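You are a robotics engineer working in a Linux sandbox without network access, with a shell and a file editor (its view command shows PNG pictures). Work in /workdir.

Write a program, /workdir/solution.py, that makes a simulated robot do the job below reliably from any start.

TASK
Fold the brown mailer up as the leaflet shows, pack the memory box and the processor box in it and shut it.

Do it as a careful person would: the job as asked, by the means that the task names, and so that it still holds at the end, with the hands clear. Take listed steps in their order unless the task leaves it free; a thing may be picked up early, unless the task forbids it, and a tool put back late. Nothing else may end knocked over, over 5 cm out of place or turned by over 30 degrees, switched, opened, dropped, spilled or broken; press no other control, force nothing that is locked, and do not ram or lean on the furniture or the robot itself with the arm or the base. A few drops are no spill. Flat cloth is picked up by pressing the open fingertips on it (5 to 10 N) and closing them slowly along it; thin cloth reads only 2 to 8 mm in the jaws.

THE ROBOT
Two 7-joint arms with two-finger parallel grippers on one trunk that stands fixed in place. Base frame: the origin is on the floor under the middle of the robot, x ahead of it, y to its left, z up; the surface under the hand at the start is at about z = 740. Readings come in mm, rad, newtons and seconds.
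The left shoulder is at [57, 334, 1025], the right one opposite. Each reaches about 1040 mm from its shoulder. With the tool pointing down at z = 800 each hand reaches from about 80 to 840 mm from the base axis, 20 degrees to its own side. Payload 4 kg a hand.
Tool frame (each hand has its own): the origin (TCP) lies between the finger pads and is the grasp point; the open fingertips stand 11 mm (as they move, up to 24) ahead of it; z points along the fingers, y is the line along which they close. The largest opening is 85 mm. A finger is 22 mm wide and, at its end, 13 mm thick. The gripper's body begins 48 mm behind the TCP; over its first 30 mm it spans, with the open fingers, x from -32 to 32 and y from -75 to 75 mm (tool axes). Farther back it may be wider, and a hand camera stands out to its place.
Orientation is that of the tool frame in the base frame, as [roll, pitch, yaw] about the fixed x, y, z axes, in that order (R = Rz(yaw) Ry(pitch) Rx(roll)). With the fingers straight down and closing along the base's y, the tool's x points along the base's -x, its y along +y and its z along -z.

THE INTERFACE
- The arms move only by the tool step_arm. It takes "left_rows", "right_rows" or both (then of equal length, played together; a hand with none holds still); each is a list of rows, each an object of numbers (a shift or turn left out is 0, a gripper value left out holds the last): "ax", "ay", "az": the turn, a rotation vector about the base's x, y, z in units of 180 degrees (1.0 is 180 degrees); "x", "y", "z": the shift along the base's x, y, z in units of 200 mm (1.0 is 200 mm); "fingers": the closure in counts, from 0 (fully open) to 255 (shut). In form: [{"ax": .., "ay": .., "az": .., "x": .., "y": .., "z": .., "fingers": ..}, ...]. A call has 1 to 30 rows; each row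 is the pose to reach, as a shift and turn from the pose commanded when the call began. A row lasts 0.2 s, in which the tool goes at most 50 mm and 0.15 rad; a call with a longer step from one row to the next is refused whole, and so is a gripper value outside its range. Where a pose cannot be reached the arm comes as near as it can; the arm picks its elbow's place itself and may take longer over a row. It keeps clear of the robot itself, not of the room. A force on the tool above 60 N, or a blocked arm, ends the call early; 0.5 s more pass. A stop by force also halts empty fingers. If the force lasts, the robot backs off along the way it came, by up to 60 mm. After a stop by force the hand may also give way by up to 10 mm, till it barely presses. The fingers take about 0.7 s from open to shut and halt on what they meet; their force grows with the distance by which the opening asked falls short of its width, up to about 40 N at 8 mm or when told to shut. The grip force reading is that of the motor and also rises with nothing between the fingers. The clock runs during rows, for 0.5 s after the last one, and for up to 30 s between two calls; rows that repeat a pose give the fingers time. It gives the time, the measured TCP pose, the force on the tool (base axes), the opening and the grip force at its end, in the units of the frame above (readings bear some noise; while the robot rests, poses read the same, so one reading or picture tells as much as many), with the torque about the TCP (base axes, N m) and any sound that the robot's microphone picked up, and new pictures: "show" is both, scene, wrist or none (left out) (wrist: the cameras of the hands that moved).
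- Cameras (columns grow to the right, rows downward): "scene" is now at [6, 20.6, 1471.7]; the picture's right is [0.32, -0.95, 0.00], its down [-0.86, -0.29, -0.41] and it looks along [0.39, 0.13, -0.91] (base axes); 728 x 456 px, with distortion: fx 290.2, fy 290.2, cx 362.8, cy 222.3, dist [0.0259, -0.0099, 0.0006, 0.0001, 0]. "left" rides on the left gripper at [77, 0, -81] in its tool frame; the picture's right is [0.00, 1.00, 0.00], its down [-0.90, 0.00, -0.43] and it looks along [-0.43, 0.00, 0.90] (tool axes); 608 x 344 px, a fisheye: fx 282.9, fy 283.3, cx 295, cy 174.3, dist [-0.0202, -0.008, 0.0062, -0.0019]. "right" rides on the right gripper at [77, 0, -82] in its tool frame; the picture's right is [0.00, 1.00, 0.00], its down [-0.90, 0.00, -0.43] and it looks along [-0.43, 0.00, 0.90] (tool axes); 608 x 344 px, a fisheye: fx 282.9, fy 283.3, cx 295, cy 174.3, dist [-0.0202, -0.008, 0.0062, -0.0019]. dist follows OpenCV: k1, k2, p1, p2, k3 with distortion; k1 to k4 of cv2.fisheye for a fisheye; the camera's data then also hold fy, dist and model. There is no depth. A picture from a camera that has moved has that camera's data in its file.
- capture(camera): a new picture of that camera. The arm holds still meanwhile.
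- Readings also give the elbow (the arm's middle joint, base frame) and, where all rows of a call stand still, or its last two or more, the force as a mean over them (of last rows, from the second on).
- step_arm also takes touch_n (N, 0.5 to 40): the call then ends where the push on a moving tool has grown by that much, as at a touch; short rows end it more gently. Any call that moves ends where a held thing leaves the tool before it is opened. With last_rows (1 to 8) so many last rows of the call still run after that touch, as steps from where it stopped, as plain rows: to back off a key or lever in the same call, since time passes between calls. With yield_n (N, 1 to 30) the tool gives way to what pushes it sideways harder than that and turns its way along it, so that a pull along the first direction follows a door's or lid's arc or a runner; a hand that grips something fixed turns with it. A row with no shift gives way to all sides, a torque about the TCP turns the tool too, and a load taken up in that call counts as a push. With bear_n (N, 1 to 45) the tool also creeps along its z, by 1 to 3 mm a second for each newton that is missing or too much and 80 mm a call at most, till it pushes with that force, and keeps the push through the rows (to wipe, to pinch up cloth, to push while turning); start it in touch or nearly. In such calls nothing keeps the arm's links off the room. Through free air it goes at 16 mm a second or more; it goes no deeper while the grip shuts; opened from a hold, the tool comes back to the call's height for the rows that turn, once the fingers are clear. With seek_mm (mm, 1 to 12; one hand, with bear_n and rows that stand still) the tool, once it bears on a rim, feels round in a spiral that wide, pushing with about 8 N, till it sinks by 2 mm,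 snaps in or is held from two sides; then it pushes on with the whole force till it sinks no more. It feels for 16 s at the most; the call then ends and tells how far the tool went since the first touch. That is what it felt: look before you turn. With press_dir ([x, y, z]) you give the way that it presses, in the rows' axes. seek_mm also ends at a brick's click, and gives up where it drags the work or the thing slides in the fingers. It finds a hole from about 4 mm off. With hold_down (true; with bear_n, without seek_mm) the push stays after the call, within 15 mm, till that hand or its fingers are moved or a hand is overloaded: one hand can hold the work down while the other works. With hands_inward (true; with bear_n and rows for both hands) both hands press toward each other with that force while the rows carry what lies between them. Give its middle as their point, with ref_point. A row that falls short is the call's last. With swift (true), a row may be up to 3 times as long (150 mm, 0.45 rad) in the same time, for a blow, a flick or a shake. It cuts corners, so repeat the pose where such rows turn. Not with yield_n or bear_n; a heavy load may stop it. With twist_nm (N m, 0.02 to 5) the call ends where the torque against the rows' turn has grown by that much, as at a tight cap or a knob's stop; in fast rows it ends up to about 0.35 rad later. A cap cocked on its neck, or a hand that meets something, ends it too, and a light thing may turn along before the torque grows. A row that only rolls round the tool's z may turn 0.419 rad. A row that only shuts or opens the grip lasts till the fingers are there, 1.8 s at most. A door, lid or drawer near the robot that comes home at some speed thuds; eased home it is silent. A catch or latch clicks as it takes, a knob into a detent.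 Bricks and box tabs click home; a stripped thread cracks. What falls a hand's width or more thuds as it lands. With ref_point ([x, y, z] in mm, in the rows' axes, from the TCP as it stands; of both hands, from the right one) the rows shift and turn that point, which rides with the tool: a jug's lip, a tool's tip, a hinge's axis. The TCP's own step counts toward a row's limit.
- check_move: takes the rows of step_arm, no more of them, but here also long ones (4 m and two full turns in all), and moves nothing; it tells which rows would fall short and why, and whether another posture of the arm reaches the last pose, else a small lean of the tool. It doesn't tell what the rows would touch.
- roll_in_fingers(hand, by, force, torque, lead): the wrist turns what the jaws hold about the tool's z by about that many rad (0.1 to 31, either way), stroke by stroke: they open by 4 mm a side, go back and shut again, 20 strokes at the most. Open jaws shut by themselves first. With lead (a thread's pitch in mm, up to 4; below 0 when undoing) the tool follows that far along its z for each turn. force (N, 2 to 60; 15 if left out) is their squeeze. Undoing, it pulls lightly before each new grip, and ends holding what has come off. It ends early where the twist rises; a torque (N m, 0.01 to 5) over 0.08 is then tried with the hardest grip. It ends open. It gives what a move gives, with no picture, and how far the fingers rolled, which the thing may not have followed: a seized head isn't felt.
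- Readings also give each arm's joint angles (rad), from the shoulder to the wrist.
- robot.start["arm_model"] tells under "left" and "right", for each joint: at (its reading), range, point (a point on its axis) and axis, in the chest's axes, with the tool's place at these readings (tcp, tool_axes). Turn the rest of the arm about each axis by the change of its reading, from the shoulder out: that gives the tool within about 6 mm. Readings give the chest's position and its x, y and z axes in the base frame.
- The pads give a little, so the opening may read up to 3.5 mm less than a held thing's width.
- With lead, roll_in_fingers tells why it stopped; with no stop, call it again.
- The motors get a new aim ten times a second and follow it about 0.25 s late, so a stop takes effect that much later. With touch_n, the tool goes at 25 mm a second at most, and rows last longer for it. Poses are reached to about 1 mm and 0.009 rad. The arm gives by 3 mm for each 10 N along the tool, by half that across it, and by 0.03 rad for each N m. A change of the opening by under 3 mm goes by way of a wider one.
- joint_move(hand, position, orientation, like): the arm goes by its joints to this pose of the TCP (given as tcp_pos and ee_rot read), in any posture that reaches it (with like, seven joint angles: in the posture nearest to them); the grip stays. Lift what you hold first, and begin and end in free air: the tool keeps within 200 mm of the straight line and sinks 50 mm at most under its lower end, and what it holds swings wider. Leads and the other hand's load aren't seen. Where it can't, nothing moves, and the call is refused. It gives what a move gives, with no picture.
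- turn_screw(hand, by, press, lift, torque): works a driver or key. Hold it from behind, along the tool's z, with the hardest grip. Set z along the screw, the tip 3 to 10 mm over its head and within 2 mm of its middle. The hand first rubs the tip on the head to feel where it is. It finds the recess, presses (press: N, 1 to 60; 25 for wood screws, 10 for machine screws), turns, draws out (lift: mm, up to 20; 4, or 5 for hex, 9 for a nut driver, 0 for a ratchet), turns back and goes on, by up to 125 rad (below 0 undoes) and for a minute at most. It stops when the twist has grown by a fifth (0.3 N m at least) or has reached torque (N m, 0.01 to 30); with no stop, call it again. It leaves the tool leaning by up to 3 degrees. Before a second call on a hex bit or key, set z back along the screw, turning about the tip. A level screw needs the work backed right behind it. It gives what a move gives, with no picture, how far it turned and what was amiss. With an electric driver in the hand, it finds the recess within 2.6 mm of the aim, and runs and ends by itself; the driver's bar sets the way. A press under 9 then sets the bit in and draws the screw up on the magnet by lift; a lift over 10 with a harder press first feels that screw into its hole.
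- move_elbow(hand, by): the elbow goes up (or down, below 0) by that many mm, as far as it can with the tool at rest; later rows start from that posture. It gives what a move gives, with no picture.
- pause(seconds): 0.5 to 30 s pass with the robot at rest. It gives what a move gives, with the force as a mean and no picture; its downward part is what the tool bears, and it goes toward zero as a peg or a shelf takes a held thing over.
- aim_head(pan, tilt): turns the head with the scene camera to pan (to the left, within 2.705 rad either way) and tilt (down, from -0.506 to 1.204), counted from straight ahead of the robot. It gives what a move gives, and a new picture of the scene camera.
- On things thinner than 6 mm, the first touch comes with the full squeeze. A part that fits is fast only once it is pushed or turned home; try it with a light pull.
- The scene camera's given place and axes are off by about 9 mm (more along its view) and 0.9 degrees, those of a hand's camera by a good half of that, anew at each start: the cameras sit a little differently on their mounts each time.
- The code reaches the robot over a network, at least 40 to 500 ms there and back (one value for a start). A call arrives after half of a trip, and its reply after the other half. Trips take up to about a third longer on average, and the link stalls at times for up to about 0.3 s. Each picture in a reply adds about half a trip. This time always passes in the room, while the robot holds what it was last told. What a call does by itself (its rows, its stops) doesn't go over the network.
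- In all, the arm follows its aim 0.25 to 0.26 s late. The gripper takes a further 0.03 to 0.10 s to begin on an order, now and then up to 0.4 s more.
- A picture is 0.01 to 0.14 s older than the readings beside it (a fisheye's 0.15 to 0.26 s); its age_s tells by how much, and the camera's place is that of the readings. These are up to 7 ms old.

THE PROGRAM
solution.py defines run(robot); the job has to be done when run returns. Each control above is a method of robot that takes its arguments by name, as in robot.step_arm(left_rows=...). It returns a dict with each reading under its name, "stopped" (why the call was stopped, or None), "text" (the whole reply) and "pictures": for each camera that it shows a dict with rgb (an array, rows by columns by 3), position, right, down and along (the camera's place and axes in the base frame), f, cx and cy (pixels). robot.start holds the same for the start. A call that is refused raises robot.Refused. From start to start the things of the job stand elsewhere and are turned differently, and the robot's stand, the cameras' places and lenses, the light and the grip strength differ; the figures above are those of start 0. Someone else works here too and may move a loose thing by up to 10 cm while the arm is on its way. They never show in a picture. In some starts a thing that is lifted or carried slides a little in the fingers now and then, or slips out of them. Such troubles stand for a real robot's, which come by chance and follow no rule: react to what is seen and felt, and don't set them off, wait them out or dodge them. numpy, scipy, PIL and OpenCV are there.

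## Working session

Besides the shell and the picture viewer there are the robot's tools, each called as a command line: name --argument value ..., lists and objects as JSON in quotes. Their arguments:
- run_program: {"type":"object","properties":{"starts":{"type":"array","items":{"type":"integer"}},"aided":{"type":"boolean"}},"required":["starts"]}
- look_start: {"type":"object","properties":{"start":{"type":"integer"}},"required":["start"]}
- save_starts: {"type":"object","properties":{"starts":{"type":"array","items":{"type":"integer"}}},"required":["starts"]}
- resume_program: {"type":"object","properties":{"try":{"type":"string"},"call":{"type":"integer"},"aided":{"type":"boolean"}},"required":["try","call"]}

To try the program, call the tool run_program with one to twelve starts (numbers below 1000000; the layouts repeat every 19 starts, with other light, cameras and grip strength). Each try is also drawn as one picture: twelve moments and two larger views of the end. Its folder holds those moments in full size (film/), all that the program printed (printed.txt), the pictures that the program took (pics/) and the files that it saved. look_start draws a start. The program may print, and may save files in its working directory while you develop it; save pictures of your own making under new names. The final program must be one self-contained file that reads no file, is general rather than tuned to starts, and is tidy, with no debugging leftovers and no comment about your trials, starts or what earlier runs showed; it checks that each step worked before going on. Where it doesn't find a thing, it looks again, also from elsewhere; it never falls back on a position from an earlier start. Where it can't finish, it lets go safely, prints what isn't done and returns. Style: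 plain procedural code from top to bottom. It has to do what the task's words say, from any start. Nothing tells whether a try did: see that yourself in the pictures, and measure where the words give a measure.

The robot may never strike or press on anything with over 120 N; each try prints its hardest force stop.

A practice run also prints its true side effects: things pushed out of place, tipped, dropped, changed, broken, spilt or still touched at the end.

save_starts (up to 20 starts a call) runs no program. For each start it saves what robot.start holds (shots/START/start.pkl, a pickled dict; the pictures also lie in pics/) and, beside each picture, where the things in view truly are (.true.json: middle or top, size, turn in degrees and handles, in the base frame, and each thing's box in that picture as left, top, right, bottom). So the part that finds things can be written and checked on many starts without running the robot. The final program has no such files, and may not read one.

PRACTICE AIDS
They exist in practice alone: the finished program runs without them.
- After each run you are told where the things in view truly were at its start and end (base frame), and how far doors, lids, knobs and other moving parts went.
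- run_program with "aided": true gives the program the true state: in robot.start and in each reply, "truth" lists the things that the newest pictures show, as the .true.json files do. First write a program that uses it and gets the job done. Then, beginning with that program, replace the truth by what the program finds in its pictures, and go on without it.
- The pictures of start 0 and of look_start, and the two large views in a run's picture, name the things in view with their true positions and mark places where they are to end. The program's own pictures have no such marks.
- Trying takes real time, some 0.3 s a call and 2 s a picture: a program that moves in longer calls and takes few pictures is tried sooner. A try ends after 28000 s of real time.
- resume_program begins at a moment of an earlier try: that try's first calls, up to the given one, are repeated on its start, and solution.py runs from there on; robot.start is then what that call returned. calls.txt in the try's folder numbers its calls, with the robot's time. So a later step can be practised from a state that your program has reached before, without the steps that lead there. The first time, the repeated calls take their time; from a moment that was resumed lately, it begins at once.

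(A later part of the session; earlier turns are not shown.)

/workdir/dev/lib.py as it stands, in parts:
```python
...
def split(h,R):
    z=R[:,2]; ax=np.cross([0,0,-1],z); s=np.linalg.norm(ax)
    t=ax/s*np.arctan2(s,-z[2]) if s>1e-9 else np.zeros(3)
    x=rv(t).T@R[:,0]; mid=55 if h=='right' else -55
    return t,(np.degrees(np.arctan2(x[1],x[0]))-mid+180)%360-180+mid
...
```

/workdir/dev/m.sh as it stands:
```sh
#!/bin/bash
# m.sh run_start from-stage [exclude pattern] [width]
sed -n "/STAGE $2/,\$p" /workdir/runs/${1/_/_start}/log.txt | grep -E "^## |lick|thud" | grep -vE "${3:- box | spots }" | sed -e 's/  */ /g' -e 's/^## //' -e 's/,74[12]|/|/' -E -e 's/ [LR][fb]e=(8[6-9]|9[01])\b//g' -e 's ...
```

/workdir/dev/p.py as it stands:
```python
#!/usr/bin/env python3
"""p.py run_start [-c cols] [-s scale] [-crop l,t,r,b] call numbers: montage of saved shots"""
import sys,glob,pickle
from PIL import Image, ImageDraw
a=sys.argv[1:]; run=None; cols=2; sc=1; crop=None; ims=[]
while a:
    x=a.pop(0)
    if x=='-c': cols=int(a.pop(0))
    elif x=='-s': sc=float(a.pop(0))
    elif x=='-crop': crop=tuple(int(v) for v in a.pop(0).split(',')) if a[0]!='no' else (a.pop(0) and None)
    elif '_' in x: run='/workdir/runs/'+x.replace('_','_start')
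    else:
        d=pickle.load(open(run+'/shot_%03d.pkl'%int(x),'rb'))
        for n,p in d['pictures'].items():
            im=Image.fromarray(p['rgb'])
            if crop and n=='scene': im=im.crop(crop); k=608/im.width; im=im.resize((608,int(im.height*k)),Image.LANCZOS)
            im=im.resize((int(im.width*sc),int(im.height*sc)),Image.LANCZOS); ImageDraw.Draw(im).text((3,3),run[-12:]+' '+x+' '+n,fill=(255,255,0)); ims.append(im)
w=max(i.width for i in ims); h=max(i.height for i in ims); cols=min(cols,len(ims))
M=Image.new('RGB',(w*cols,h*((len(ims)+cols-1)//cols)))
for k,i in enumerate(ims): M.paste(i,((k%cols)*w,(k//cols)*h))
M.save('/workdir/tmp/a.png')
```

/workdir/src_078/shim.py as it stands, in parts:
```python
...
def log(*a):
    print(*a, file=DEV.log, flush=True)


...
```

```bash
cd /workdir; grep TROUBLE runs/079_*/log.txt | grep -v "flap could not be raised" | cut -c1-200; for r in 42 46 51; do echo == $r; bash dev/m.sh 079_$r 2 zzz 180 | head -32; done
```

```text
runs/079_start39/log.txt:## [157] TROUBLE a left ear did not give way L[-2.  -2.6  1.4] R[ 3.4 -1.3 39.4] 
runs/079_start42/log.txt:## [202] TROUBLE the right side wall did not lock L[-1.2 -1.5  6.3] R[-2.8  3.8 35.2] 
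runs/079_start42/log.txt:## [236] TROUBLE the right side wall did not come up L[-0.8 -0.7  3.8] 
runs/079_start42/log.txt:## [269] TROUBLE the right side wall did not come up  
runs/079_start42/log.txt:## [302] TROUBLE the right side wall did not come up  
runs/079_start43/log.txt:## [144] TROUBLE a left ear did not give way R[ 1.9 -1.3 41.7] 
runs/079_start45/log.txt:## [176] TROUBLE a left ear did not give way R[ 3.8 -2.4 39.5] 
runs/079_start46/log.txt:## [162] TROUBLE a left ear did not give way R[ 3.1 -1.1 40. ] 
runs/079_start46/log.txt:## [262] TROUBLE the left side wall did not give way L[-2.4  0.4 -0.6] R[ 4.2  1.1 36.1] 
runs/079_start46/log.txt:## [275] TROUBLE a left ear did not give way R[ 3.1  2.9 33.5] 
runs/079_start46/log.txt:## [288] TROUBLE a left ear did not give way R[ 4.9  3.9 34.8] 
runs/079_start46/log.txt:## [301] TROUBLE a left ear did not give way L[-2.1  2.2  0.3] R[ 5.9  6.2 35. ] 
runs/079_start51/log.txt:## [244] TROUBLE the left side wall did not give way L[-4.9 -1.4  0.8] R[ 3.2  0.8 35.8] 
runs/079_start51/log.txt:## [257] TROUBLE a left ear did not give way R[ 3.7  2.3 34.5] 
runs/079_start51/log.txt:## [270] TROUBLE a left ear did not give way R[ 4.   4.1 34. ] 
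runs/079_start51/log.txt:## [283] TROUBLE a left ear did not give way R[ 5.3  3.6 35.4] 
== 42
STAGE 2 call 138 time 321.8
[142] arc L[-5.7 -4.7 29.4] R[ 5.7 -1.9 1.6] 
[145] arc L[-5.5 -3.1 28.7] 
[146] raised L[-5.9 -3.3 29.3] 
[150] SEEN right 0.95 (440,-127,-92) Riw=22/22
[152] laid L[-4.7 -2.9 29. ] 
[157] pushed L[-1.7 -4.1 35.8] R[-8.1 1. -1. ] 
[160] ledge L[-2.2 -4.1 33.9] R[-4.7 -2.4 14. ] 
[163] squared L[-2.1 -0.9 9.1] R[-4.8 -1.5 10.9] 
[167] pressed False L[-1.8 -0.7 7.2] R[-0.8 -1.5 20.2] 
[172] pressed False L[-0.5 -0.1 7.9] R[ 0.6 -5.6 26.8] 
[177] pressed False L[-0.2 -0.3 8.5] R[ 1. -5. 30.6] 
[180] ledge L[-0.3 -0.7 8.7] R[ 0.1 0. 10.8] 
[182] squared L[-1.5 -0.2 7.5] R[ 0.2 -1.5 11.2] 
[187] pressed False L[-0.6 -0.7 6.9] R[ 2.1 -5.3 30.6] 
[193] pressed False L[-0.7 0.7 6.2] R[ 1.7 -9.2 36.7] 
[199] pressed False L[-0.4 0.7 6.8] R[-0.2 -6.5 38.5] 
[202] top held False L[-1.2 -1.5 6.3] R[-2.8 3.8 35.2] 
[202] TROUBLE the right side wall did not lock L[-1.2 -1.5 6.3] R[-2.8 3.8 35.2] 
[208] SEEN right 0.95 (441,-138,-93) Row=49/49 Rwt=38/38 Riw=52/52
[213] SEEN right 0.94 (441,-139,-93) 
[216] laid L[-6.3 -5.9 29.1] 
[221] pushed L[-5. -7.1 35.2] 
[227] ledge L[-6.1 -5.2 33.7] R[-1. -0.1 9.4] 
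[230] squared L[-0.5 -0.8 4.8] 
[236] TROUBLE the right side wall did not come up L[-0.8 -0.7 3.8] 
[241] SEEN right 0.95 (436,-146,-97) Row=39/39 Rwt=38/38 Riw=57/57
[246] SEEN right 0.91 (436,-145,-98) 
[249] laid L[-5.8 -6.2 28.8] 
[254] pushed L[-6. -6.5 35.3] 
[260] ledge L[-5.1 -6.4 33.6] R[-0.3 -0.2 9. ] 
[263] squared 
== 46
STAGE 2 call 203 time 468.6
[207] arc L[-4.1 -3.5 28.8] R[ 8.6 -0.2 2.8] 
[210] arc L[-4.2 -3.3 28. ] 
[211] raised L[-4.7 -3.9 28.7] 
[215] SEEN right 0.93 (411,-130,-94) Riw=22/22
[217] laid L[-4.5 -4. 30.1] 
[222] pushed L[-3.2 -3.8 35.3] R[-8.1 0.7 -0.4] 
[224] ledge L[-3.4 -3.7 34.4] R[-3.7 -2.2 10.1] 
[227] squared L[-0.6 -0.3 6.9] R[-2.1 0.1 6.5] 
[230] 540.0 step_arm R tip[71.3 -5.2 18.9] F[-2.8 -2.8 11.8] g0 heard: click
[230] pressed True L[1.2 0.4 6.6] R[-2.8 -2.8 11.8] 
[233] top held True L[-0.6 0.5 6.6] R[ 4.9 2.8 36.2] 
[236] SEEN left 0.95 (411,-132,-95) 
[238] ear over R[ 4.1 1.9 35.3] 
[242] ear over R[ 3.3 1.7 35.2] 
[248] SEEN left 0.95 (411,-130,-95) F=91/91 B=90/90/87/87
[252] arc L[-4.6 0.3 1.8] R[ 3.6 0.8 33.9] 
[255] arc R[ 4.3 0.9 36.8] 
[256] raised R[ 4.7 0.8 36.6] 
[260] SEEN left 0.96 (410,-131,-95) Liw=22/22
[262] TROUBLE the left side wall did not give way L[-2.4 0.4 -0.6] R[ 4.2 1.1 36.1] 
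[268] SEEN left 0.97 (411,-131,-95) Low=11/11 Lwt=-5/-5 Liw=45/45
[273] SEEN left 0.95 (411,-131,-95) 
[275] TROUBLE a left ear did not give way R[ 3.1 2.9 33.5] 
[281] SEEN left 0.98 (421,-134,-102) 
[286] SEEN left 0.96 (422,-134,-102) 
[288] TROUBLE a left ear did not give way R[ 4.9 3.9 34.8] 
[294] SEEN left 0.97 (437,-144,-114) 
[299] SEEN left 0.97 (437,-143,-115) 
[301] TROUBLE a left ear did not give way L[-2.1 2.2 0.3] R[ 5.9 6.2 35. ] 
[307] SEEN left 0.96 (452,-157,-127) 
== 51
STAGE 2 call 187 time 415.9
[191] arc L[-4.6 -5.1 29.5] R[7.2 2.1 3.9] 
[194] arc L[-5.3 -3.2 29.7] 
[195] raised L[-5.2 -4. 29.3] 
[199] SEEN right 0.86 (413,-132,-90) Riw=23/23
[201] laid L[-3.8 -3.8 30.2] 
[206] pushed L[-6.2 -4.1 34.6] R[-7. 0.3 0.7] 
[209] ledge L[-4.5 -4. 35.1] R[-2.7 -2.1 13.8] 
[212] 481.7 step_arm L tip[-75.3 1.2 53.2] F[0.4 0.1 8.3] g4 heard: click
[212] squared L[0.4 0.1 8.3] R[-2.4 -0.1 9.1] 
[212] pressed True L[0.4 0.1 8.3] R[-2.4 -0.1 9.1] 
[215] top held True L[ 0.1 -0. 7.6] R[ 4.5 2. 35.2] 
[218] SEEN left 0.95 (413,-134,-90) 
[220] ear over R[ 3.6 2.8 35.6] 
[224] ear over R[ 3.8 0.2 34.3] 
[230] SEEN left 0.94 (412,-132,-91) F=89/89 B=91/91/87/87
[234] arc L[-4.7 0.5 2.4] R[ 2.3 1.3 35.3] 
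[237] arc R[ 2.9 1.3 34.9] 
[238] raised R[ 3.6 1.6 36.4] 
[242] SEEN left 0.96 (412,-133,-90) Liw=23/23
[244] TROUBLE the left side wall did not give way L[-4.9 -1.4 0.8] R[ 3.2 0.8 35.8] 
[250] SEEN left 0.97 (413,-133,-91) Low=10/10 Lwt=-9/-9 Liw=45/45
[255] SEEN left 0.95 (413,-133,-91) 
[257] TROUBLE a left ear did not give way R[ 3.7 2.3 34.5] 
[263] SEEN left 0.96 (429,-138,-102) 
[268] SEEN left 0.93 (428,-137,-102) 
[270] TROUBLE a left ear did not give way R[ 4. 4.1 34. ] 
[276] SEEN left 0.92 (436,-140,-108) 
[281] SEEN left 0.92 (436,-140,-108) 
[283] TROUBLE a left ear did not give way R[ 5.3 3.6 35.4] 
[289] SEEN left 0.94 (449,-150,-119) 
[294] SEEN left 0.90 (448,-149,-119) 
```

```bash
cd /workdir; for x in "079_start46 260 263" "079_start51 242 245" "079_start46 160 163" "079_start43 142 145" "079_start39 155 158" "079_start45 174 177" "079_start46 273 276"; do set -- $x; echo == $1; awk -v a=$2 -v b=$3 '{ if (match($0,/^\[[0-9]+\]/)) { n=substr($0,2,RLENGTH-2)+0; if (n>a && n<=b) print } }' runs/$1/log.txt | cut -c1-230; done; echo; awk -v a=150 -v b=182 '{ if (match($0,/^\[[0-9]+\]/)) { n=substr($0,2,RLENGTH-2)+0; if (n>a && n<=b) print } }' runs/079_start42/log.txt | cut -c1-200
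```

```text
== 079_start46
[261] 626.2 step_arm L tip[-220.    -0.4   11.2] F[-0.3  0.2  0.3] g0 
[262] 632.0 step_arm L tip[-138.    -3.6   65.3] F[-2.4  0.4 -0.6] g0 stopped in row 16 (left hand): TOUCH
[263] 634.0 step_arm L tip[-176.5   -7.8  151.1] F[-0.   0.2  0.3] g0 
== 079_start51
[243] 565.2 step_arm L tip[-221.2    1.2   11.1] F[-0.2 -0.1 -0.2] g0 
[244] 570.9 step_arm L tip[-138.8   -3.3   62.1] F[-4.9 -1.4  0.8] g0 stopped in row 17 (left hand): TOUCH
[245] 572.8 step_arm L tip[-177.7   -8.7  149.1] F[ 0.3  0.  -1.1] g0 
== 079_start46
[161] 346.8 step_arm L tip[-123.1  -93.3   15. ] F[ 0.9 -0.1 -0.1] g0 
[162] 350.1 step_arm L tip[-112.5  -38.5   17.1] F[-1.2 -0.6 -1.1] g0 stopped in row 8 (left hand): TOUCH
[163] 353.6 step_arm L tip[-187.3  -35.9  149.5] F[ 0.1 -0.5 -0.3] g0 
== 079_start43
[143] 356.3 step_arm L tip[-121.6  -94.3   13.2] F[-0.2 -0.7  0.2] g0 
[144] 360.0 step_arm L tip[-109.7  -33.3   17.6] F[-0.7 -0.5  0. ] g0 stopped in row 8 (left hand): TOUCH
[145] 363.1 step_arm L tip[-183.7  -33.9  148. ] F[ 0.6  0.3 -0.4] g0 
== 079_start39
[156] 318.8 step_arm L tip[-122.5  -95.3   14.9] F[ 0.7 -0.5 -0.2] g0 
[157] 322.2 step_arm L tip[-109.7  -35.5   16.3] F[-2.  -2.6  1.4] g0 stopped in row 8 (left hand): TOUCH
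[158] 325.1 step_arm L tip[-183.6  -31.9  149. ] F[-0.8  0.6 -1.1] g0 
== 079_start45
[175] 336.7 step_arm L tip[-122.1  -94.4   14.2] F[ 0.  -0.1  1.1] g0 
[176] 340.0 step_arm L tip[-110.2  -35.9   17.7] F[ 0.4 -0.6  0.2] g0 stopped in row 8 (left hand): TOUCH
[177] 342.7 step_arm L tip[-185.2  -34.4  149.2] F[-0.1  0.3 -0.2] g0 
== 079_start46
[274] 655.5 step_arm L tip[-122.1  -94.1   15.2] F[-0.2  0.2  0.2] g0 
[275] 658.6 step_arm L tip[-118.   -44.4   15. ] F[0.  0.  0.2] g0 stopped in row 7 (left hand): TOUCH
[276] 661.5 step_arm L tip[-192.1  -38.2  150.5] F[0.5 0.  0.4] g0 

[151] 349.7 step_arm R tip[220.6  -0.4  11.1] F[-0.1 -0.3 -0.3] g0 
[152] 359.1 step_arm R tip[47.  -6.5 65.3] F[ 0.2 -0.3  1.7] g0 
[153] 360.9 step_arm L tip[-15.2 -10.5  79.9] F[-0.3  0.5  0.5] g0 
[154] 363.4 step_arm L tip[-120.8  -13.    12.6] F[-0.5 -0.6  0.7] g0 
[155] 365.4 step_arm L tip[-121.2  -13.2    7.5] F[-5.3 -6.  35.8] g0 
[156] 368.1 step_arm R tip[41.3 -6.4 31.6] F[-0.2  1.1 -0.3] g0 
[157] 370.3 step_arm R tip[68.7 -5.1 26.8] F[-8.1  1.  -1. ] g0 
[158] 372.0 step_arm R tip[68.2 -5.1 23.1] F[-7.3 -1.2  3.7] g0 
[159] 373.4 step_arm R tip[69.1 -5.  22. ] F[-5.2 -1.4  8.1] g0 
[160] 374.8 step_arm R tip[69.2 -4.7 21.5] F[-4.7 -2.4 14. ] g0 
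[161] 376.6 step_arm L tip[-120.4  -13.2   47.1] F[ 0.1  0.7 -0.1] g0 
[162] 379.7 step_arm L tip[-72.5   1.   71.6] F[-0.2  0.5 -0.1] g48 
[163] 385.3 step_arm L tip[-76.5   0.   54. ] F[-2.1 -0.9  9.1] g5 
[164] 386.9 step_arm R tip[71.7 -4.7 20.9] F[-3.5  0.7  2.1] g0 
[165] 388.4 step_arm R tip[71.9 -4.4 20.4] F[-2.3 -0.2  7.3] g0 
[166] 389.8 step_arm R tip[71.9 -4.4 20.1] F[-0.2 -1.2 12.9] g0 
[167] 391.3 step_arm R tip[71.8 -4.2 19.6] F[-0.8 -1.5 20.2] g0 
[168] 393.1 step_arm R tip[71.8 -4.5 21.2] F[-2.5  0.8  1.9] g0 
[169] 394.6 step_arm R tip[72.  -4.5 20.3] F[-1.2 -0.4  8.4] g0 
[170] 396.1 step_arm R tip[72.  -4.4 20.1] F[ 0.4 -1.6 11.6] g0 
[171] 397.5 step_arm R tip[71.9 -4.4 19.4] F[-0.5 -2.3 19.3] g0 
[172] 398.9 step_arm R tip[71.7 -4.2 19. ] F[ 0.6 -5.6 26.8] g0 
[173] 401.0 step_arm R tip[72.  -6.  21.3] F[-2.5  1.4  2.6] g0 
[174] 402.4 step_arm R tip[72.5 -6.1 20.4] F[-0.4 -2.5  8. ] g0 
[175] 403.9 step_arm R tip[72.6 -5.9 19.9] F[-1.7 -2.3 14.9] g0 
[176] 405.3 step_arm R tip[72.5 -6.  19.6] F[-0.5 -4.8 21.8] g0 
[177] 406.8 step_arm R tip[72.5 -5.8 19.2] F[ 1.  -5.  30.6] g0 
[178] 408.8 step_arm R tip[72.1 -6.  21. ] F[-1.7 -0.9  5.1] g0 
[179] 410.3 step_arm R tip[72.2 -6.  20.6] F[-0.6 -1.4 10. ] g0 
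[180] 411.7 step_arm R tip[72.2 -5.9 20. ] F[ 0.1  0.  10.8] g0 
[181] 413.8 step_arm L tip[-71.5   2.   71.2] F[-0.4  0.9  0.7] g47 
[182] 420.0 step_arm L tip[-76.9   0.9  53.5] F[-1.5 -0.2  7.5] g4 
```

```bash
cd /workdir; bash dev/m.sh 079_42 0 ' box | spots |arc|raised' 180 | head -24; awk -v a=208 -v b=236 '{ if (match($0,/^\[[0-9]+\]/)) { n=substr($0,2,RLENGTH-2)+0; if (n>a && n<=b) print } }' runs/079_start42/log.txt | cut -c1-160; python3 dev/p.py 079_42 -crop 250,100,550,290 149 150 207 208 240 241
```

```text
STAGE 0 call 39 time 72.1
[44] SEEN left 0.94 (437,-123,-90) 
[56] SEEN left 0.93 (439,-123,-90) F=48/48
[63] SEEN right 0.91 (439,-122,-91) 
[77] SEEN right 0.89 (439,-124,-91) Tk=51/51
[83] SEEN right 0.94 (439,-123,-91) 
[87] back over L[-4.3 -4.2 37.5] R[-0.6 2.9 0.9] 
[95] SEEN right 0.91 (438,-125,-92) B=84/84 Lid=8/8 Tk=-22/-22 Lbe=-0/-0 Rbe=1/1
[101] SEEN left 0.96 (438,-125,-92) 
[103] front over L[-3.1 -3.3 6.6] R[ 4. -2.6 39.5] 
[108] SEEN left 0.95 (438,-125,-92) F=90/90 Lfe=-10/-10 Rfe=-13/-13
STAGE 1 call 108 time 226.6
[110] ear over R[ 3.4 -1. 40.2] 
[114] ear over R[ 2.6 -1.5 39.5] 
[120] SEEN left 0.97 (438,-124,-92) F=81/81 B=77/77/87/87
[126] SEEN right 0.87 (438,-124,-92) 
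[128] ear over L[-6.2 -6.3 28.9] 
[132] ear over L[-5.2 -5.1 29.4] 
[138] SEEN right 0.87 (440,-127,-92) F=81/81 B=77/77/87/86
STAGE 2 call 138 time 321.8
[150] SEEN right 0.95 (440,-127,-92) Riw=22/22
[152] laid L[-4.7 -2.9 29. ] 
[157] pushed L[-1.7 -4.1 35.8] R[-8.1 1. -1. ] 
[160] ledge L[-2.2 -4.1 33.9] R[-4.7 -2.4 14. ] 
[209] 472.3 step_arm L tip[-13.6  -7.7   8.7] F[0.5 0.1 0. ] g0 
[210] 474.3 step_arm L tip[-12.8  -6.9   6.4] F[-8.2 -7.1 30.5] g0 
[211] 476.2 step_arm R tip[149.5 -15.2 130.5] F[ 0.8 -0.3  0.4] g0 
[212]  capture TRUE   taken
[213]  capture TRUE   taken
[214] 479.0 step_arm R tip[221.6  -0.2  10.7] F[0.1 0.1 0.3] g0 
[215] 488.4 step_arm R tip[47.  -6.4 68.4] F[0.2 0.  0.6] g0 
[216] 489.4 step_arm R tip[46.8 -6.3 64.5] F[ 0.2 -0.4  0.1] g0 
[217] 491.3 step_arm L tip[-13.4  -7.6  80.1] F[ 0.4 -0.1 -0.4] g0 
[218] 493.7 step_arm L tip[-121.6  -11.5   11.5] F[ 0.3  0.2 -0.3] g0 
[219] 495.7 step_arm L tip[-121.5  -11.3    7.4] F[-5.9 -7.4 34. ] g0 
[220] 498.4 step_arm R tip[41.5 -6.1 31.5] F[-0.4  0.3 -0.9] g0 
[221] 500.6 step_arm R tip[72.6 -6.  27.5] F[-0.   0.1  0.5] g0 
[222] 502.3 step_arm R tip[72.  -6.2 21.1] F[-0.5 -0.1 -0.1] g0 
[223] 503.8 step_arm R tip[71.7 -5.7 18.3] F[ 0.6 -1.1  0. ] g0 
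[224] 505.2 step_arm R tip[72.7 -5.5 15.1] F[-0.2  0.5 -0.3] g0 
[225] 506.6 step_arm R tip[71.  -6.7 10.5] F[-0.8 -0.1  1. ] g0 
[226] 508.1 step_arm R tip[71.8 -6.   9.4] F[-0.9  1.2  4.7] g0 
[227] 509.5 step_arm R tip[71.2 -4.6  7.1] F[-1.  -0.1  9.4] g0 
[228] 511.4 step_arm L tip[-122.3  -11.9   46.5] F[-0.4  0.5 -0.9] g0 
[229] 514.4 step_arm L tip[-71.7   1.6  71.6] F[-0.1  0.2  0.1] g47 
[230] 519.6 step_arm L tip[-76.    0.6  52.1] F[-0.5 -0.8  4.8] g4 
[231] 522.0 step_arm R tip[72.5 -5.6 20.7] F[-0.7  0.4 -0.2] g0 
[232] 523.3 step_arm R tip[72.6 -5.6 17.7] F[ 0.2  0.1 -0.3] g0 
[233] 524.5 step_arm R tip[72.  -7.  15.4] F[ 0.1  0.8 -0.1] g0 
[234] 526.0 step_arm R tip[71.3 -5.7 10.8] F[-0.5  0.4 -0.3] g0 
[235] 527.4 step_arm R tip[71.6 -5.8  7.1] F[0. 1. 0.] g0 
[236] 528.9 step_arm R tip[71.9 -5.9  2.6] F[ 0.  -0.5 -0.3] g0 
```

View /workdir/tmp/a.png

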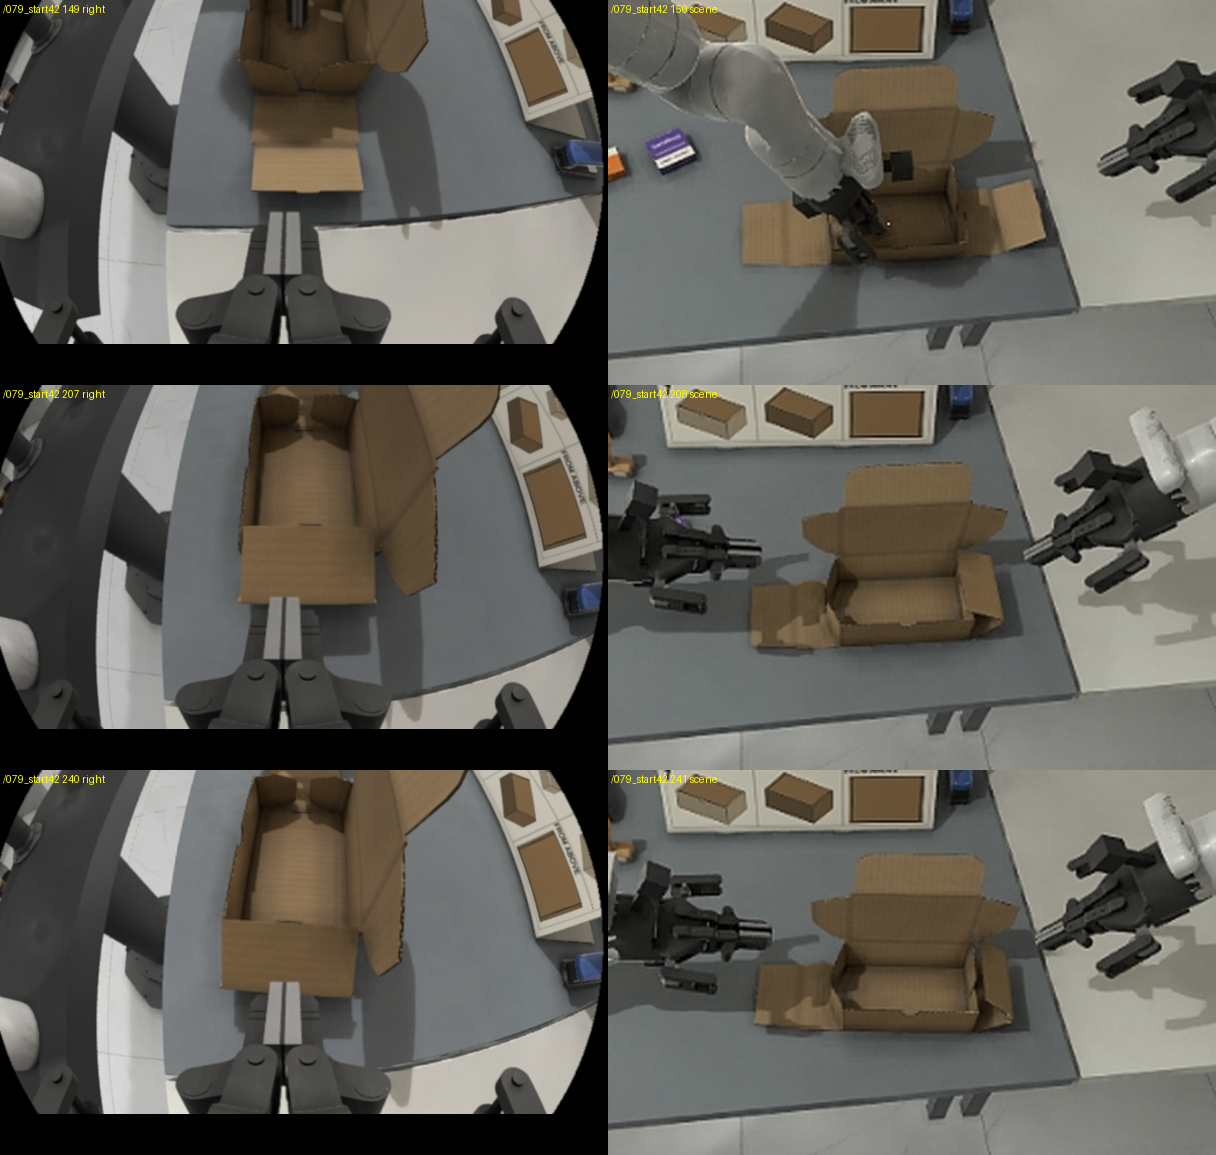

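```bash
cd /workdir; cat > tmp/lk.py <<'E'
import re,glob,sys
for d in sorted(glob.glob('/workdir/runs/%s_*'%sys.argv[1])):
    t=open(d+'/log.txt').read()
    if 'STAGE 2' not in t: continue
    t=t.split('STAGE 2')[1].split('top held')[0]
    pre=re.findall(r'SEEN right.*',open(d+'/log.txt').read().split('STAGE 2')[0])[-1]
    o=d[-11:].replace('start','')+' '+' '.join(re.findall(r' [FB]=\d+',pre))
    for l in t.split('\n'):
        m=re.match(r'## \[(\d+)\] (pushed|ledge|squared|pressed)( True| False)?',l)
        if m:
            R=re.search(r'R\[(.*?)\]',l); A=dict(re.findall(r'(\w+)=(-?\d+)',l))
            o+=' |%s%s %s %s'%(m[2][:2],(m[3] or '')[:2],','.join('%.0f'%float(x) for x in R[1].split()) if R else '',' '.join(k+A[k] for k in('F','B','Rwt') if k in A))
    print(o[:210])
E
python3 tmp/lk.py '07[5-9]'
```

```text
/075_1  F=81  B=80 |pu -6,1,-0 F81 B81 Rwt51 |le -5,-1,11 F81 B81 Rwt55 |sq -2,0,6 F87 Rwt77 |pr T -2,-1,12 F88 Rwt88
075_10  F=81  B=79 |pu -8,0,-1 F80 B80 Rwt51 |le -5,-1,14 F81 B81 Rwt55 |sq -2,-0,10 F89 Rwt77 |pr T -2,-2,11 F90 Rwt88
075_11  F=81  B=79 |pu -6,1,-1 F80 B80 Rwt50 |le -4,-1,14 F81 B80 Rwt54 |sq -3,-1,12 F85 Rwt74 |pr T 0,-3,27 F85 Rwt96
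075_12  F=82  B=81 |pu -5,1,-1 F82 B82 Rwt52 |le -3,-4,14 F82 B82 Rwt70 |sq -3,-2,10 F88 Rwt88 |pr T -3,-2,10 F88 Rwt88
075_13  F=82  B=79 |pu -6,-0,-1 F81 B80 Rwt51 |le -3,-2,16 F81 B81 Rwt58 |sq -3,-1,10 F83 Rwt88 |pr T -3,-1,10 F84 Rwt88
075_14  F=82  B=79 |pu -5,1,-0 F82 B80 Rwt51 |le -3,-2,14 F82 B81 Rwt60 |sq -2,-0,10 F89 Rwt88 |pr T -2,-0,10 F89 Rwt88
075_15  F=82  B=79 |pu -8,-0,1 F82 B80 Rwt47 |le -4,-3,15 F82 B81 Rwt57 |sq -3,-2,14 F84 Rwt84 |pr T -1,-2,17 F85 Rwt88
075_18  F=81  B=82 |pu -3,-1,1 F82 B82 Rwt50 |le -2,-1,11 F82 B82 Rwt67 |sq -1,-2,10 F91 Rwt88 |pr T -1,-2,10 F91 Rwt88
/075_2  F=80  B=80 |pu -7,0,0 F80 B80 Rwt48 |le -1,-3,14 F81 B81 Rwt55 |sq -2,-1,8 F91 Rwt89 |pr T -2,-1,8 F91 Rwt89
/075_9  F=81  B=80 |pu -6,-0,-0 F81 B81 Rwt51 |le -5,-2,14 F81 B81 Rwt61 |sq -4,-0,10 F91 Rwt86 |pr T -0,0,10 F91 Rwt88
/077_0  F=80  B=80 |pu -6,0,-0 F80 B80 Rwt50 |le -3,-3,10 F81 B81 Rwt54 |sq -2,-1,7 F90 Rwt81 |pr T -1,-0,10 F90 Rwt88
077_14  F=82  B=79 |pu -5,0,-0 F82 B80 Rwt51 |le -3,-1,14 F82 B81 Rwt60 |sq -2,-2,12 F83 Rwt86 |pr T -2,-2,12 F84 Rwt89
077_15  F=81  B=79 |pu -6,2,1 F81 B80 Rwt51 |le -3,-2,13 F81 B81 Rwt55 |sq -2,0,8 F87 Rwt87 |pr T -1,-3,17 F88 Rwt89
077_16  F=81  B=81 |pu -6,0,0 F81 B81 Rwt51 |le -2,-3,16 F82 B81 Rwt63 |sq -2,-1,12 F84 Rwt88 |pr T -2,-1,12 F84 Rwt88
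077_17  F=82  B=79 |pu -3,1,-0 F82 B80 Rwt51 |le -2,-0,14 F82 B81 Rwt62 |sq -1,-0,10 F91 Rwt83 |pr T 1,-4,18 F91 Rwt88
/077_3  F=81  B=80 |pu -5,-0,-0 F81 B81 Rwt51 |le -4,-2,16 F81 B81 Rwt61 |sq -2,-1,12 F91 Rwt82 |pr T -0,-2,22 F91 Rwt88
/077_4  F=83  B=79 |pu -5,0,-0 F82 B80 Rwt51 |le -3,-2,15 F82 B81 Rwt57 |sq -3,-1,11 F84 Rwt88 |pr T -3,-1,11 F84 Rwt88
/077_5  F=81  B=79 |pu -7,0,-0 F80 B80 Rwt52 |le -3,-3,16 F81 B81 Rwt56 |sq -2,-0,11 F88 Rwt88 |pr T -2,-0,11 F88 Rwt88
/077_7  F=81  B=79 |pu -7,-0,-0 F81 B80 Rwt51 |le -5,-0,11 F81 B80 Rwt55 |sq -4,1,7 F91 Rwt80 |pr T -2,-2,14 F91 Rwt89
/077_8  F=82  B=80 |pu -6,1,0 F82 B81 Rwt51 |le -4,-2,14 F82 B81 Rwt63 |sq -0,-2,11 F86 Rwt88 |pr T -0,-2,11 F86 Rwt88
078_19  F=82  B=78 |pu -7,0,-0 F82 B79 Rwt48 |le -8,-2,11 F82 B80 Rwt51 |sq -4,-0,9 F89 Rwt74 |pr F -1,-2,22 F89 Rwt74 |pr F 2,-5,31 F89 Rwt74 |pr T -1,-1,13 F89 Rwt90
078_20  F=81  B=79 |pu -8,-0,-1 F80 B80 Rwt51 |le -5,-2,15 F81 B81 Rwt56 |sq -4,-1,10 F91 Rwt88 |pr T -4,-1,10 F91 Rwt88
078_21  F=81  B=79 |pu -7,0,1 F80 B80 Rwt51 |le -3,-2,13 F81 B81 Rwt56 |sq -2,-1,10 F92 Rwt73 |pr F -0,-4,25 F92 Rwt75 |pr T  F91 Rwt93
078_25  F=80  B=79 |pu -8,-0,0 F80 B80 Rwt46 |le -5,-2,14 F81 B80 Rwt53 |sq -3,-1,14 F83 Rwt74 |pr T -1,-2,13 F84 Rwt89
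078_27  F=81  B=80 |pu -5,-1,0 F82 B81 Rwt52 |le -4,-2,14 F82 B82 Rwt64 |sq -2,-2,11 F88 Rwt88 |pr T -2,-2,11 F88 Rwt88
078_28  F=82  B=80 |pu -6,-1,1 F81 B81 Rwt51 |le -3,-2,18 F82 B82 Rwt64 |sq -2,-2,13 F86 Rwt89 |pr T -2,-2,13 F86 Rwt89
078_30  F=82  B=80 |pu -7,0,1 F82 B80 Rwt50 |le -2,-3,15 F82 B81 Rwt62 |sq -1,-2,11 F83 Rwt85 |pr T -2,-2,11 F84 Rwt88
078_32  F=81  B=81 |pu -7,-0,0 F81 B81 Rwt52 |le -3,-3,12 F81 B81 Rwt57 |sq -3,-1,8 F91 Rwt85 |pr T -3,-0,14 F91 Rwt88
078_34  F=80  B=80 |pu -6,0,-1 F80 B80 Rwt50 |le -4,-1,15 F81 B81 Rwt56 |sq -3,-2,11 F88 Rwt85 |pr T -2,-3,11 F88 Rwt88
078_36  F=82  B=79 |pu -8,-0,0 F82 B81 Rwt52 |le -5,-3,12 F82 B81 Rwt60 |sq -3,-1,9 F86 Rwt86 |pr T -2,-1,11 F86 Rwt89
079_38  F=81  B=80 |pu -7,1,0  |le -3,-2,14  |sq -2,-2,10  |pr T -2,-2,10 
079_39  F=81  B=79 |pu -4,1,1  |le -3,-2,16  |sq -3,-0,13  |pr T -1,-1,8 
079_40  F=80  B=78 |pu -8,0,-0  |le -4,-3,13  |sq -4,-2,11  |pr T -0,-5,26 
079_41  F=80  B=79 |pu -6,0,0  |le -2,-2,10  |sq -1,-1,6  |pr T 0,-2,11 
079_42  F=81  B=77 |pu -8,1,-1  |le -5,-2,14  |sq -5,-2,11  |pr F -1,-2,20  |pr F 1,-6,27  |pr F 1,-5,31  |le 0,0,11  |sq 0,-2,11  |pr F 2,-5,31  |pr F 2,-9,37  |pr F -0,-6,38 
079_43  F=83  B=80 |pu -6,1,-0  |le -4,-2,12  |sq -2,0,9  |pr T -2,0,9 
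079_44  F=81  B=80 |pu -5,1,0  |le -4,-3,10  |sq -3,-1,8  |pr F -0,-2,23  |pr T -0,-3,29 
079_45  F=82  B=79 |pu -6,0,0  |le -4,-2,14  |sq -2,-1,10  |pr T -2,-2,10 
079_46  F=82  B=79 |pu -8,1,-0  |le -4,-2,10  |sq -2,0,6  |pr T -3,-3,12 
079_47  F=81  B=80 |pu -5,0,-1  |le -1,-0,15  |sq -1,0,12  |pr T -2,-4,20 
079_48  F=81  B=79 |pu -9,1,-1  |le -3,-1,13  |sq -3,-0,9  |pr T -1,-1,12 
079_51  F=81  B=80 |pu -7,0,1  |le -3,-2,14  |sq -2,-0,9  |pr T -2,-0,9 
```

```bash
cd /workdir; for r in 075_start11 078_start19 078_start21 078_start25 075_start1 077_start7 078_start20; do echo == $r; sed -n '/STAGE 2/,/top held/p' runs/$r/log.txt | sed -n '/## .* pushed/,$p' | grep -v capture | grep -E "^##|R tip" | sed -E 's/L\[[^]]*\]//; s/ L[fb]e=[0-9]+//g; s/step_arm//; s/  +/ /g' | cut -c1-150 | head -16 | tail -13; done
```

```text
== 075_start11
[229] 473.9 R tip[69.8 -6.3 21.4] F[-4.5 -1.3 13.6] g0 
## [230] ledge R[-4.5 -1.3 13.6] (411,-129,741|-91,0) F=81 B=80 Rfe=90 Rbe=90 Row=90 Rwt=54 Riw=124
## [234] squared R[-2.8 -0.7 11.7] (411,-130,741|-91,0) F=85 Rfe=90 Rbe=90 Row=90 Rwt=74 Riw=106
[235] 486.5 R tip[71.3 -6. 20.9] F[-2.6 -0. 0.7] g0 
[236] 488.1 R tip[71.3 -5.9 20.4] F[-2.6 -0.7 6.6] g0 
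[237] 489.6 R tip[71.5 -5.7 19.9] F[-2.3 -2.4 12. ] g0 
[238] 491.1 R tip[71.4 -5.7 19.2] F[-1.8 -4.3 19.6] g0 
[239] 492.6 R tip[71.6 -5.6 17.6] F[ 0. -3.2 26.6] g0 heard: click
## [240] pressed True R[ 0. -3.2 26.6] (411,-131,741|-91,0) F=85 Rfe=90 Rbe=90 Row=90 Rwt=96 Riw=84
[241] 495.8 R tip[ 55.7 -7.2 100.1] F[-0.3 0.1 -0.5] g0 
[242] 499.5 R tip[61.4 -8.6 69.7] F[-0.6 0.1 -0.1] g0 
[243] 501.6 R tip[60.8 -8. 62.8] F[ 5.1 1.5 36.8] g0 
## [244] top held True R[ 5.1 1.5 36.8] (411,-131,741|-91,0) Rfe=90 Rbe=90 Row=90 Rwt=97 Riw=83
== 078_start19
## [195] ledge R[-8.1 -2. 10.6] (420,-131,741|-89,0) F=82 B=80 Rfe=90 Rbe=90 Row=90 Rwt=51 Riw=126
## [199] squared R[-3.7 -0.1 8.7] (421,-133,741|-89,0) F=89 Rfe=89 Rbe=90 Row=90 Rwt=74 Riw=103
[200] 437.7 R tip[71.2 -4.7 21.4] F[-1.8 1.9 2.4] g0 
[201] 439.3 R tip[71.5 -4.8 20.6] F[-3. 0.1 6.6] g0 
[202] 440.8 R tip[71.4 -4.7 20.1] F[-1.6 -0.5 13.7] g0 
[203] 442.4 R tip[71.4 -4.7 19.6] F[-0.8 -2.3 22.4] g0 
## [204] pressed False R[-0.8 -2.3 22.4] (421,-133,741|-89,0) F=89 Rfe=90 Rbe=90 Row=90 Rwt=74 Riw=104
[205] 444.8 R tip[71.7 -5.4 20.9] F[-1.4 1.6 3.4] g0 
[206] 446.3 R tip[71.4 -5.3 20.3] F[-0.9 -1.3 8.3] g0 
[207] 447.9 R tip[71.4 -5.3 19.9] F[ 1.1 -2.3 13.8] g0 
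[208] 449.5 R tip[71.6 -5.3 19.7] F[-0.5 -3. 21.1] g0 
[209] 451.0 R tip[71.5 -4.9 18.8] F[ 2.5 -5.4 30.7] g0 
## [210] pressed False R[ 2.5 -5.4 30.7] (421,-133,741|-89,0) F=89 Rfe=90 Rbe=90 Row=90 Rwt=74 Riw=105
== 078_start21
[212] 481.4 R tip[69.7 -5.7 21.3] F[-2.8 -2.1 12.9] g0 
## [213] ledge R[-2.8 -2.1 12.9] (477,-130,741|-93,0) F=81 B=81 Rfe=90 Rbe=90 Row=90 Rwt=56 Riw=123
## [217] squared R[-2.3 -1. 10.3] (478,-131,741|-93,0) F=92 Rfe=90 Rbe=90 Row=90 Rwt=73 Riw=107
[218] 494.8 R tip[70.8 -5.8 20.8] F[-3.6 -0.3 0.3] g0 
[219] 496.4 R tip[70.8 -5.7 20.7] F[-1.7 -1.2 6.6] g0 
[220] 498.0 R tip[70.9 -5.5 20.1] F[-2.4 -3.5 13.5] g0 
[221] 499.6 R tip[70.8 -5.3 19.5] F[-0.7 -3.4 18.8] g0 
[222] 501.2 R tip[70.8 -5.1 19.1] F[-0.5 -4.4 25.3] g0 
## [223] pressed False R[-0.5 -4.4 25.3] (478,-131,741|-93,0) F=92 Rfe=90 Rbe=89 Row=90 Rwt=75 Riw=105
[224] 503.9 R tip[71. -5.5 20. ] F[-2.3 1. 0.2] g0 heard: click
## [225] pressed True (478,-131,741|-93,0) F=91 Rfe=90 Rbe=89 Row=90 Rwt=93 Riw=88
[226] 507.3 R tip[55.3 -6.7 99.5] F[-0.3 0.6 -0.8] g0 
[227] 511.8 R tip[61.5 -7.7 70.9] F[ 0.1 0. -1.2] g0 
== 078_start25
[218] 443.2 R tip[69.5 -6.2 23. ] F[-5. -0.1 5.7] g0 
[219] 444.6 R tip[69.6 -6.2 22.1] F[-5.4 -1. 8.4] g0 
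[220] 446.0 R tip[69.8 -6.1 21.8] F[-4.6 -2.4 14.4] g0 
## [221] ledge R[-4.6 -2.4 14.4] (409,-127,741|-94,0) F=81 B=80 Rfe=90 Rbe=90 Row=90 Rwt=53 Riw=124
## [225] squared R[-2.6 -0.8 13.8] (409,-128,741|-94,0) F=83 Rfe=89 Rbe=89 Row=90 Rwt=74 Riw=104
[226] 458.3 R tip[71.9 -6.3 21.6] F[-1.5 0.7 1.9] g0 
[227] 459.7 R tip[72. -6.3 20.2] F[-2.4 -1.6 7.1] g0 
[228] 461.1 R tip[72. -6.2 19. ] F[-0.6 -1.8 12.6] g0 heard: click
## [229] pressed True R[-0.6 -1.8 12.6] (409,-128,741|-94,0) F=84 Rfe=89 Rbe=89 Row=90 Rwt=89 Riw=92
[230] 463.9 R tip[55.6 -7.6 99.6] F[ 0.2 -0.7 0. ] g0 
[231] 467.7 R tip[60.9 -7.4 69.1] F[0.3 0.2 0.4] g0 
[232] 469.7 R tip[60. -7.6 62.9] F[ 4.9 3.5 35.2] g0 
## [233] top held True R[ 4.9 3.5 35.2] (409,-128,741|-94,0) Rfe=90 Rbe=91 Row=91 Rwt=95 Riw=85
== 075_start1
## [229] pushed R[-5.9 0.7 -0.4] (414,-129,742|-92,1) F=81 B=81 Rfe=90 Rbe=90 Row=90 Rwt=51 Riw=127
[230] 462.8 R tip[70.4 -5.4 22.1] F[-4.5 -1.3 4.7] g0 
[231] 464.3 R tip[70.5 -5.2 21.3] F[-4.6 -0.8 10.7] g0 
## [232] ledge R[-4.6 -0.8 10.7] (414,-130,741|-92,0) F=81 B=81 Rfe=90 Rbe=90 Row=90 Rwt=55 Riw=124
## [236] squared R[-2.5 0. 6.1] (415,-131,741|-92,0) F=87 Rfe=90 Rbe=90 Row=90 Rwt=77 Riw=104
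[237] 477.6 R tip[71.4 -5.1 20.5] F[-2.2 0.7 1.3] g0 
[238] 479.0 R tip[71.4 -5. 20.2] F[-2.8 -0.6 7.3] g0 
[239] 480.5 R tip[71.6 -5.1 19. ] F[-2. -1. 12.] g0 heard: click
## [240] pressed True R[-2. -1. 12.] (415,-131,741|-92,0) F=88 Rfe=89 Rbe=90 Row=90 Rwt=88 Riw=92
[241] 483.4 R tip[ 56. -4.5 100.1] F[ 0.3 -0.6 0.1] g0 
[242] 487.9 R tip[60.3 -8.3 69.9] F[ 0.3 0.4 -1. ] g0 
[243] 490.0 R tip[59.7 -8.8 62.4] F[ 4.2 2. 35.6] g0 
## [244] top held True R[ 4.2 2. 35.6] (414,-131,741|-92,0) Rfe=90 Rbe=90 Row=90 Rwt=97 Riw=84
== 077_start7
## [231] pushed R[-6.9 -0.4 -0.1] (393,-131,742|-94,1) F=81 B=80 Rfe=90 Rbe=90 Row=90 Rwt=51 Riw=127
[232] 497.5 R tip[70.3 -5.2 22.6] F[-6.4 0.7 4.7] g0 
[233] 499.1 R tip[70.8 -5.1 21.5] F[-5.2 -0.4 10.8] g0 
## [234] ledge R[-5.2 -0.4 10.8] (393,-131,741|-94,0) F=81 B=80 Rfe=90 Rbe=90 Row=90 Rwt=55 Riw=125
## [238] squared R[-3.5 1.1 6.8] (394,-133,741|-94,0) F=91 Rfe=90 Rbe=90 Row=90 Rwt=80 Riw=100
[239] 516.9 R tip[72.5 -5.2 20.2] F[-1.6 0.3 1.5] g0 
[240] 518.4 R tip[72.5 -5.1 19.9] F[-1.5 0.1 7.3] g0 
[241] 520.0 R tip[72.4 -5.3 18.8] F[-1.8 -2. 13.5] g0 heard: click
## [242] pressed True R[-1.8 -2. 13.5] (393,-133,741|-94,0) F=91 Rfe=90 Rbe=90 Row=90 Rwt=89 Riw=92
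[243] 523.0 R tip[56.7 -5.6 99.8] F[ 0.3 -0.7 0. ] g0 
[244] 527.1 R tip[61.5 -8.4 68.9] F[-0.4 0.8 -0.3] g0 
[245] 529.2 R tip[60.1 -8.7 62.4] F[ 3.2 5.3 34.4] g0 
## [246] top held True R[ 3.2 5.3 34.4] (393,-133,741|-94,0) Rfe=90 Rbe=90 Row=90 Rwt=97 Riw=83
== 078_start20
## [228] pushed R[-8.4 -0.2 -0.7] (416,-130,742|-90,1) F=80 B=80 Rfe=90 Rbe=90 Row=90 Rwt=51 Riw=127
[229] 480.2 R tip[69.5 -5.6 23.1] F[-6.6 -0.2 3.1] g0 
[230] 481.7 R tip[69.5 -5.5 22. ] F[-5.9 -0.7 9.1] g0 
[231] 483.2 R tip[69.8 -5.2 21.3] F[-5.1 -1.6 15.1] g0 
## [232] ledge R[-5.1 -1.6 15.1] (416,-130,741|-90,0) F=81 B=81 Rfe=90 Rbe=90 Row=90 Rwt=56 Riw=123
## [236] squared R[-3.7 -0.8 10.3] (416,-132,741|-90,0) F=91 Rfe=90 Rbe=90 Row=90 Rwt=88 Riw=92
## [237] pressed True R[-3.7 -0.8 10.3] (416,-132,741|-90,0) F=91 Rfe=90 Rbe=90 Row=90 Rwt=88 Riw=92
[238] 502.1 R tip[55.6 -5.7 99.9] F[0.6 0.2 0.6] g0 
[239] 505.8 R tip[60.6 -8. 69.4] F[ 0.7 -0.1 0.1] g0 
[240] 507.9 R tip[59.5 -8. 62.4] F[ 5.5 -0.4 35.6] g0 
## [241] top held True R[ 5.5 -0.4 35.6] (415,-133,741|-90,0) Rfe=90 Rbe=90 Row=90 Rwt=97 Riw=84
```

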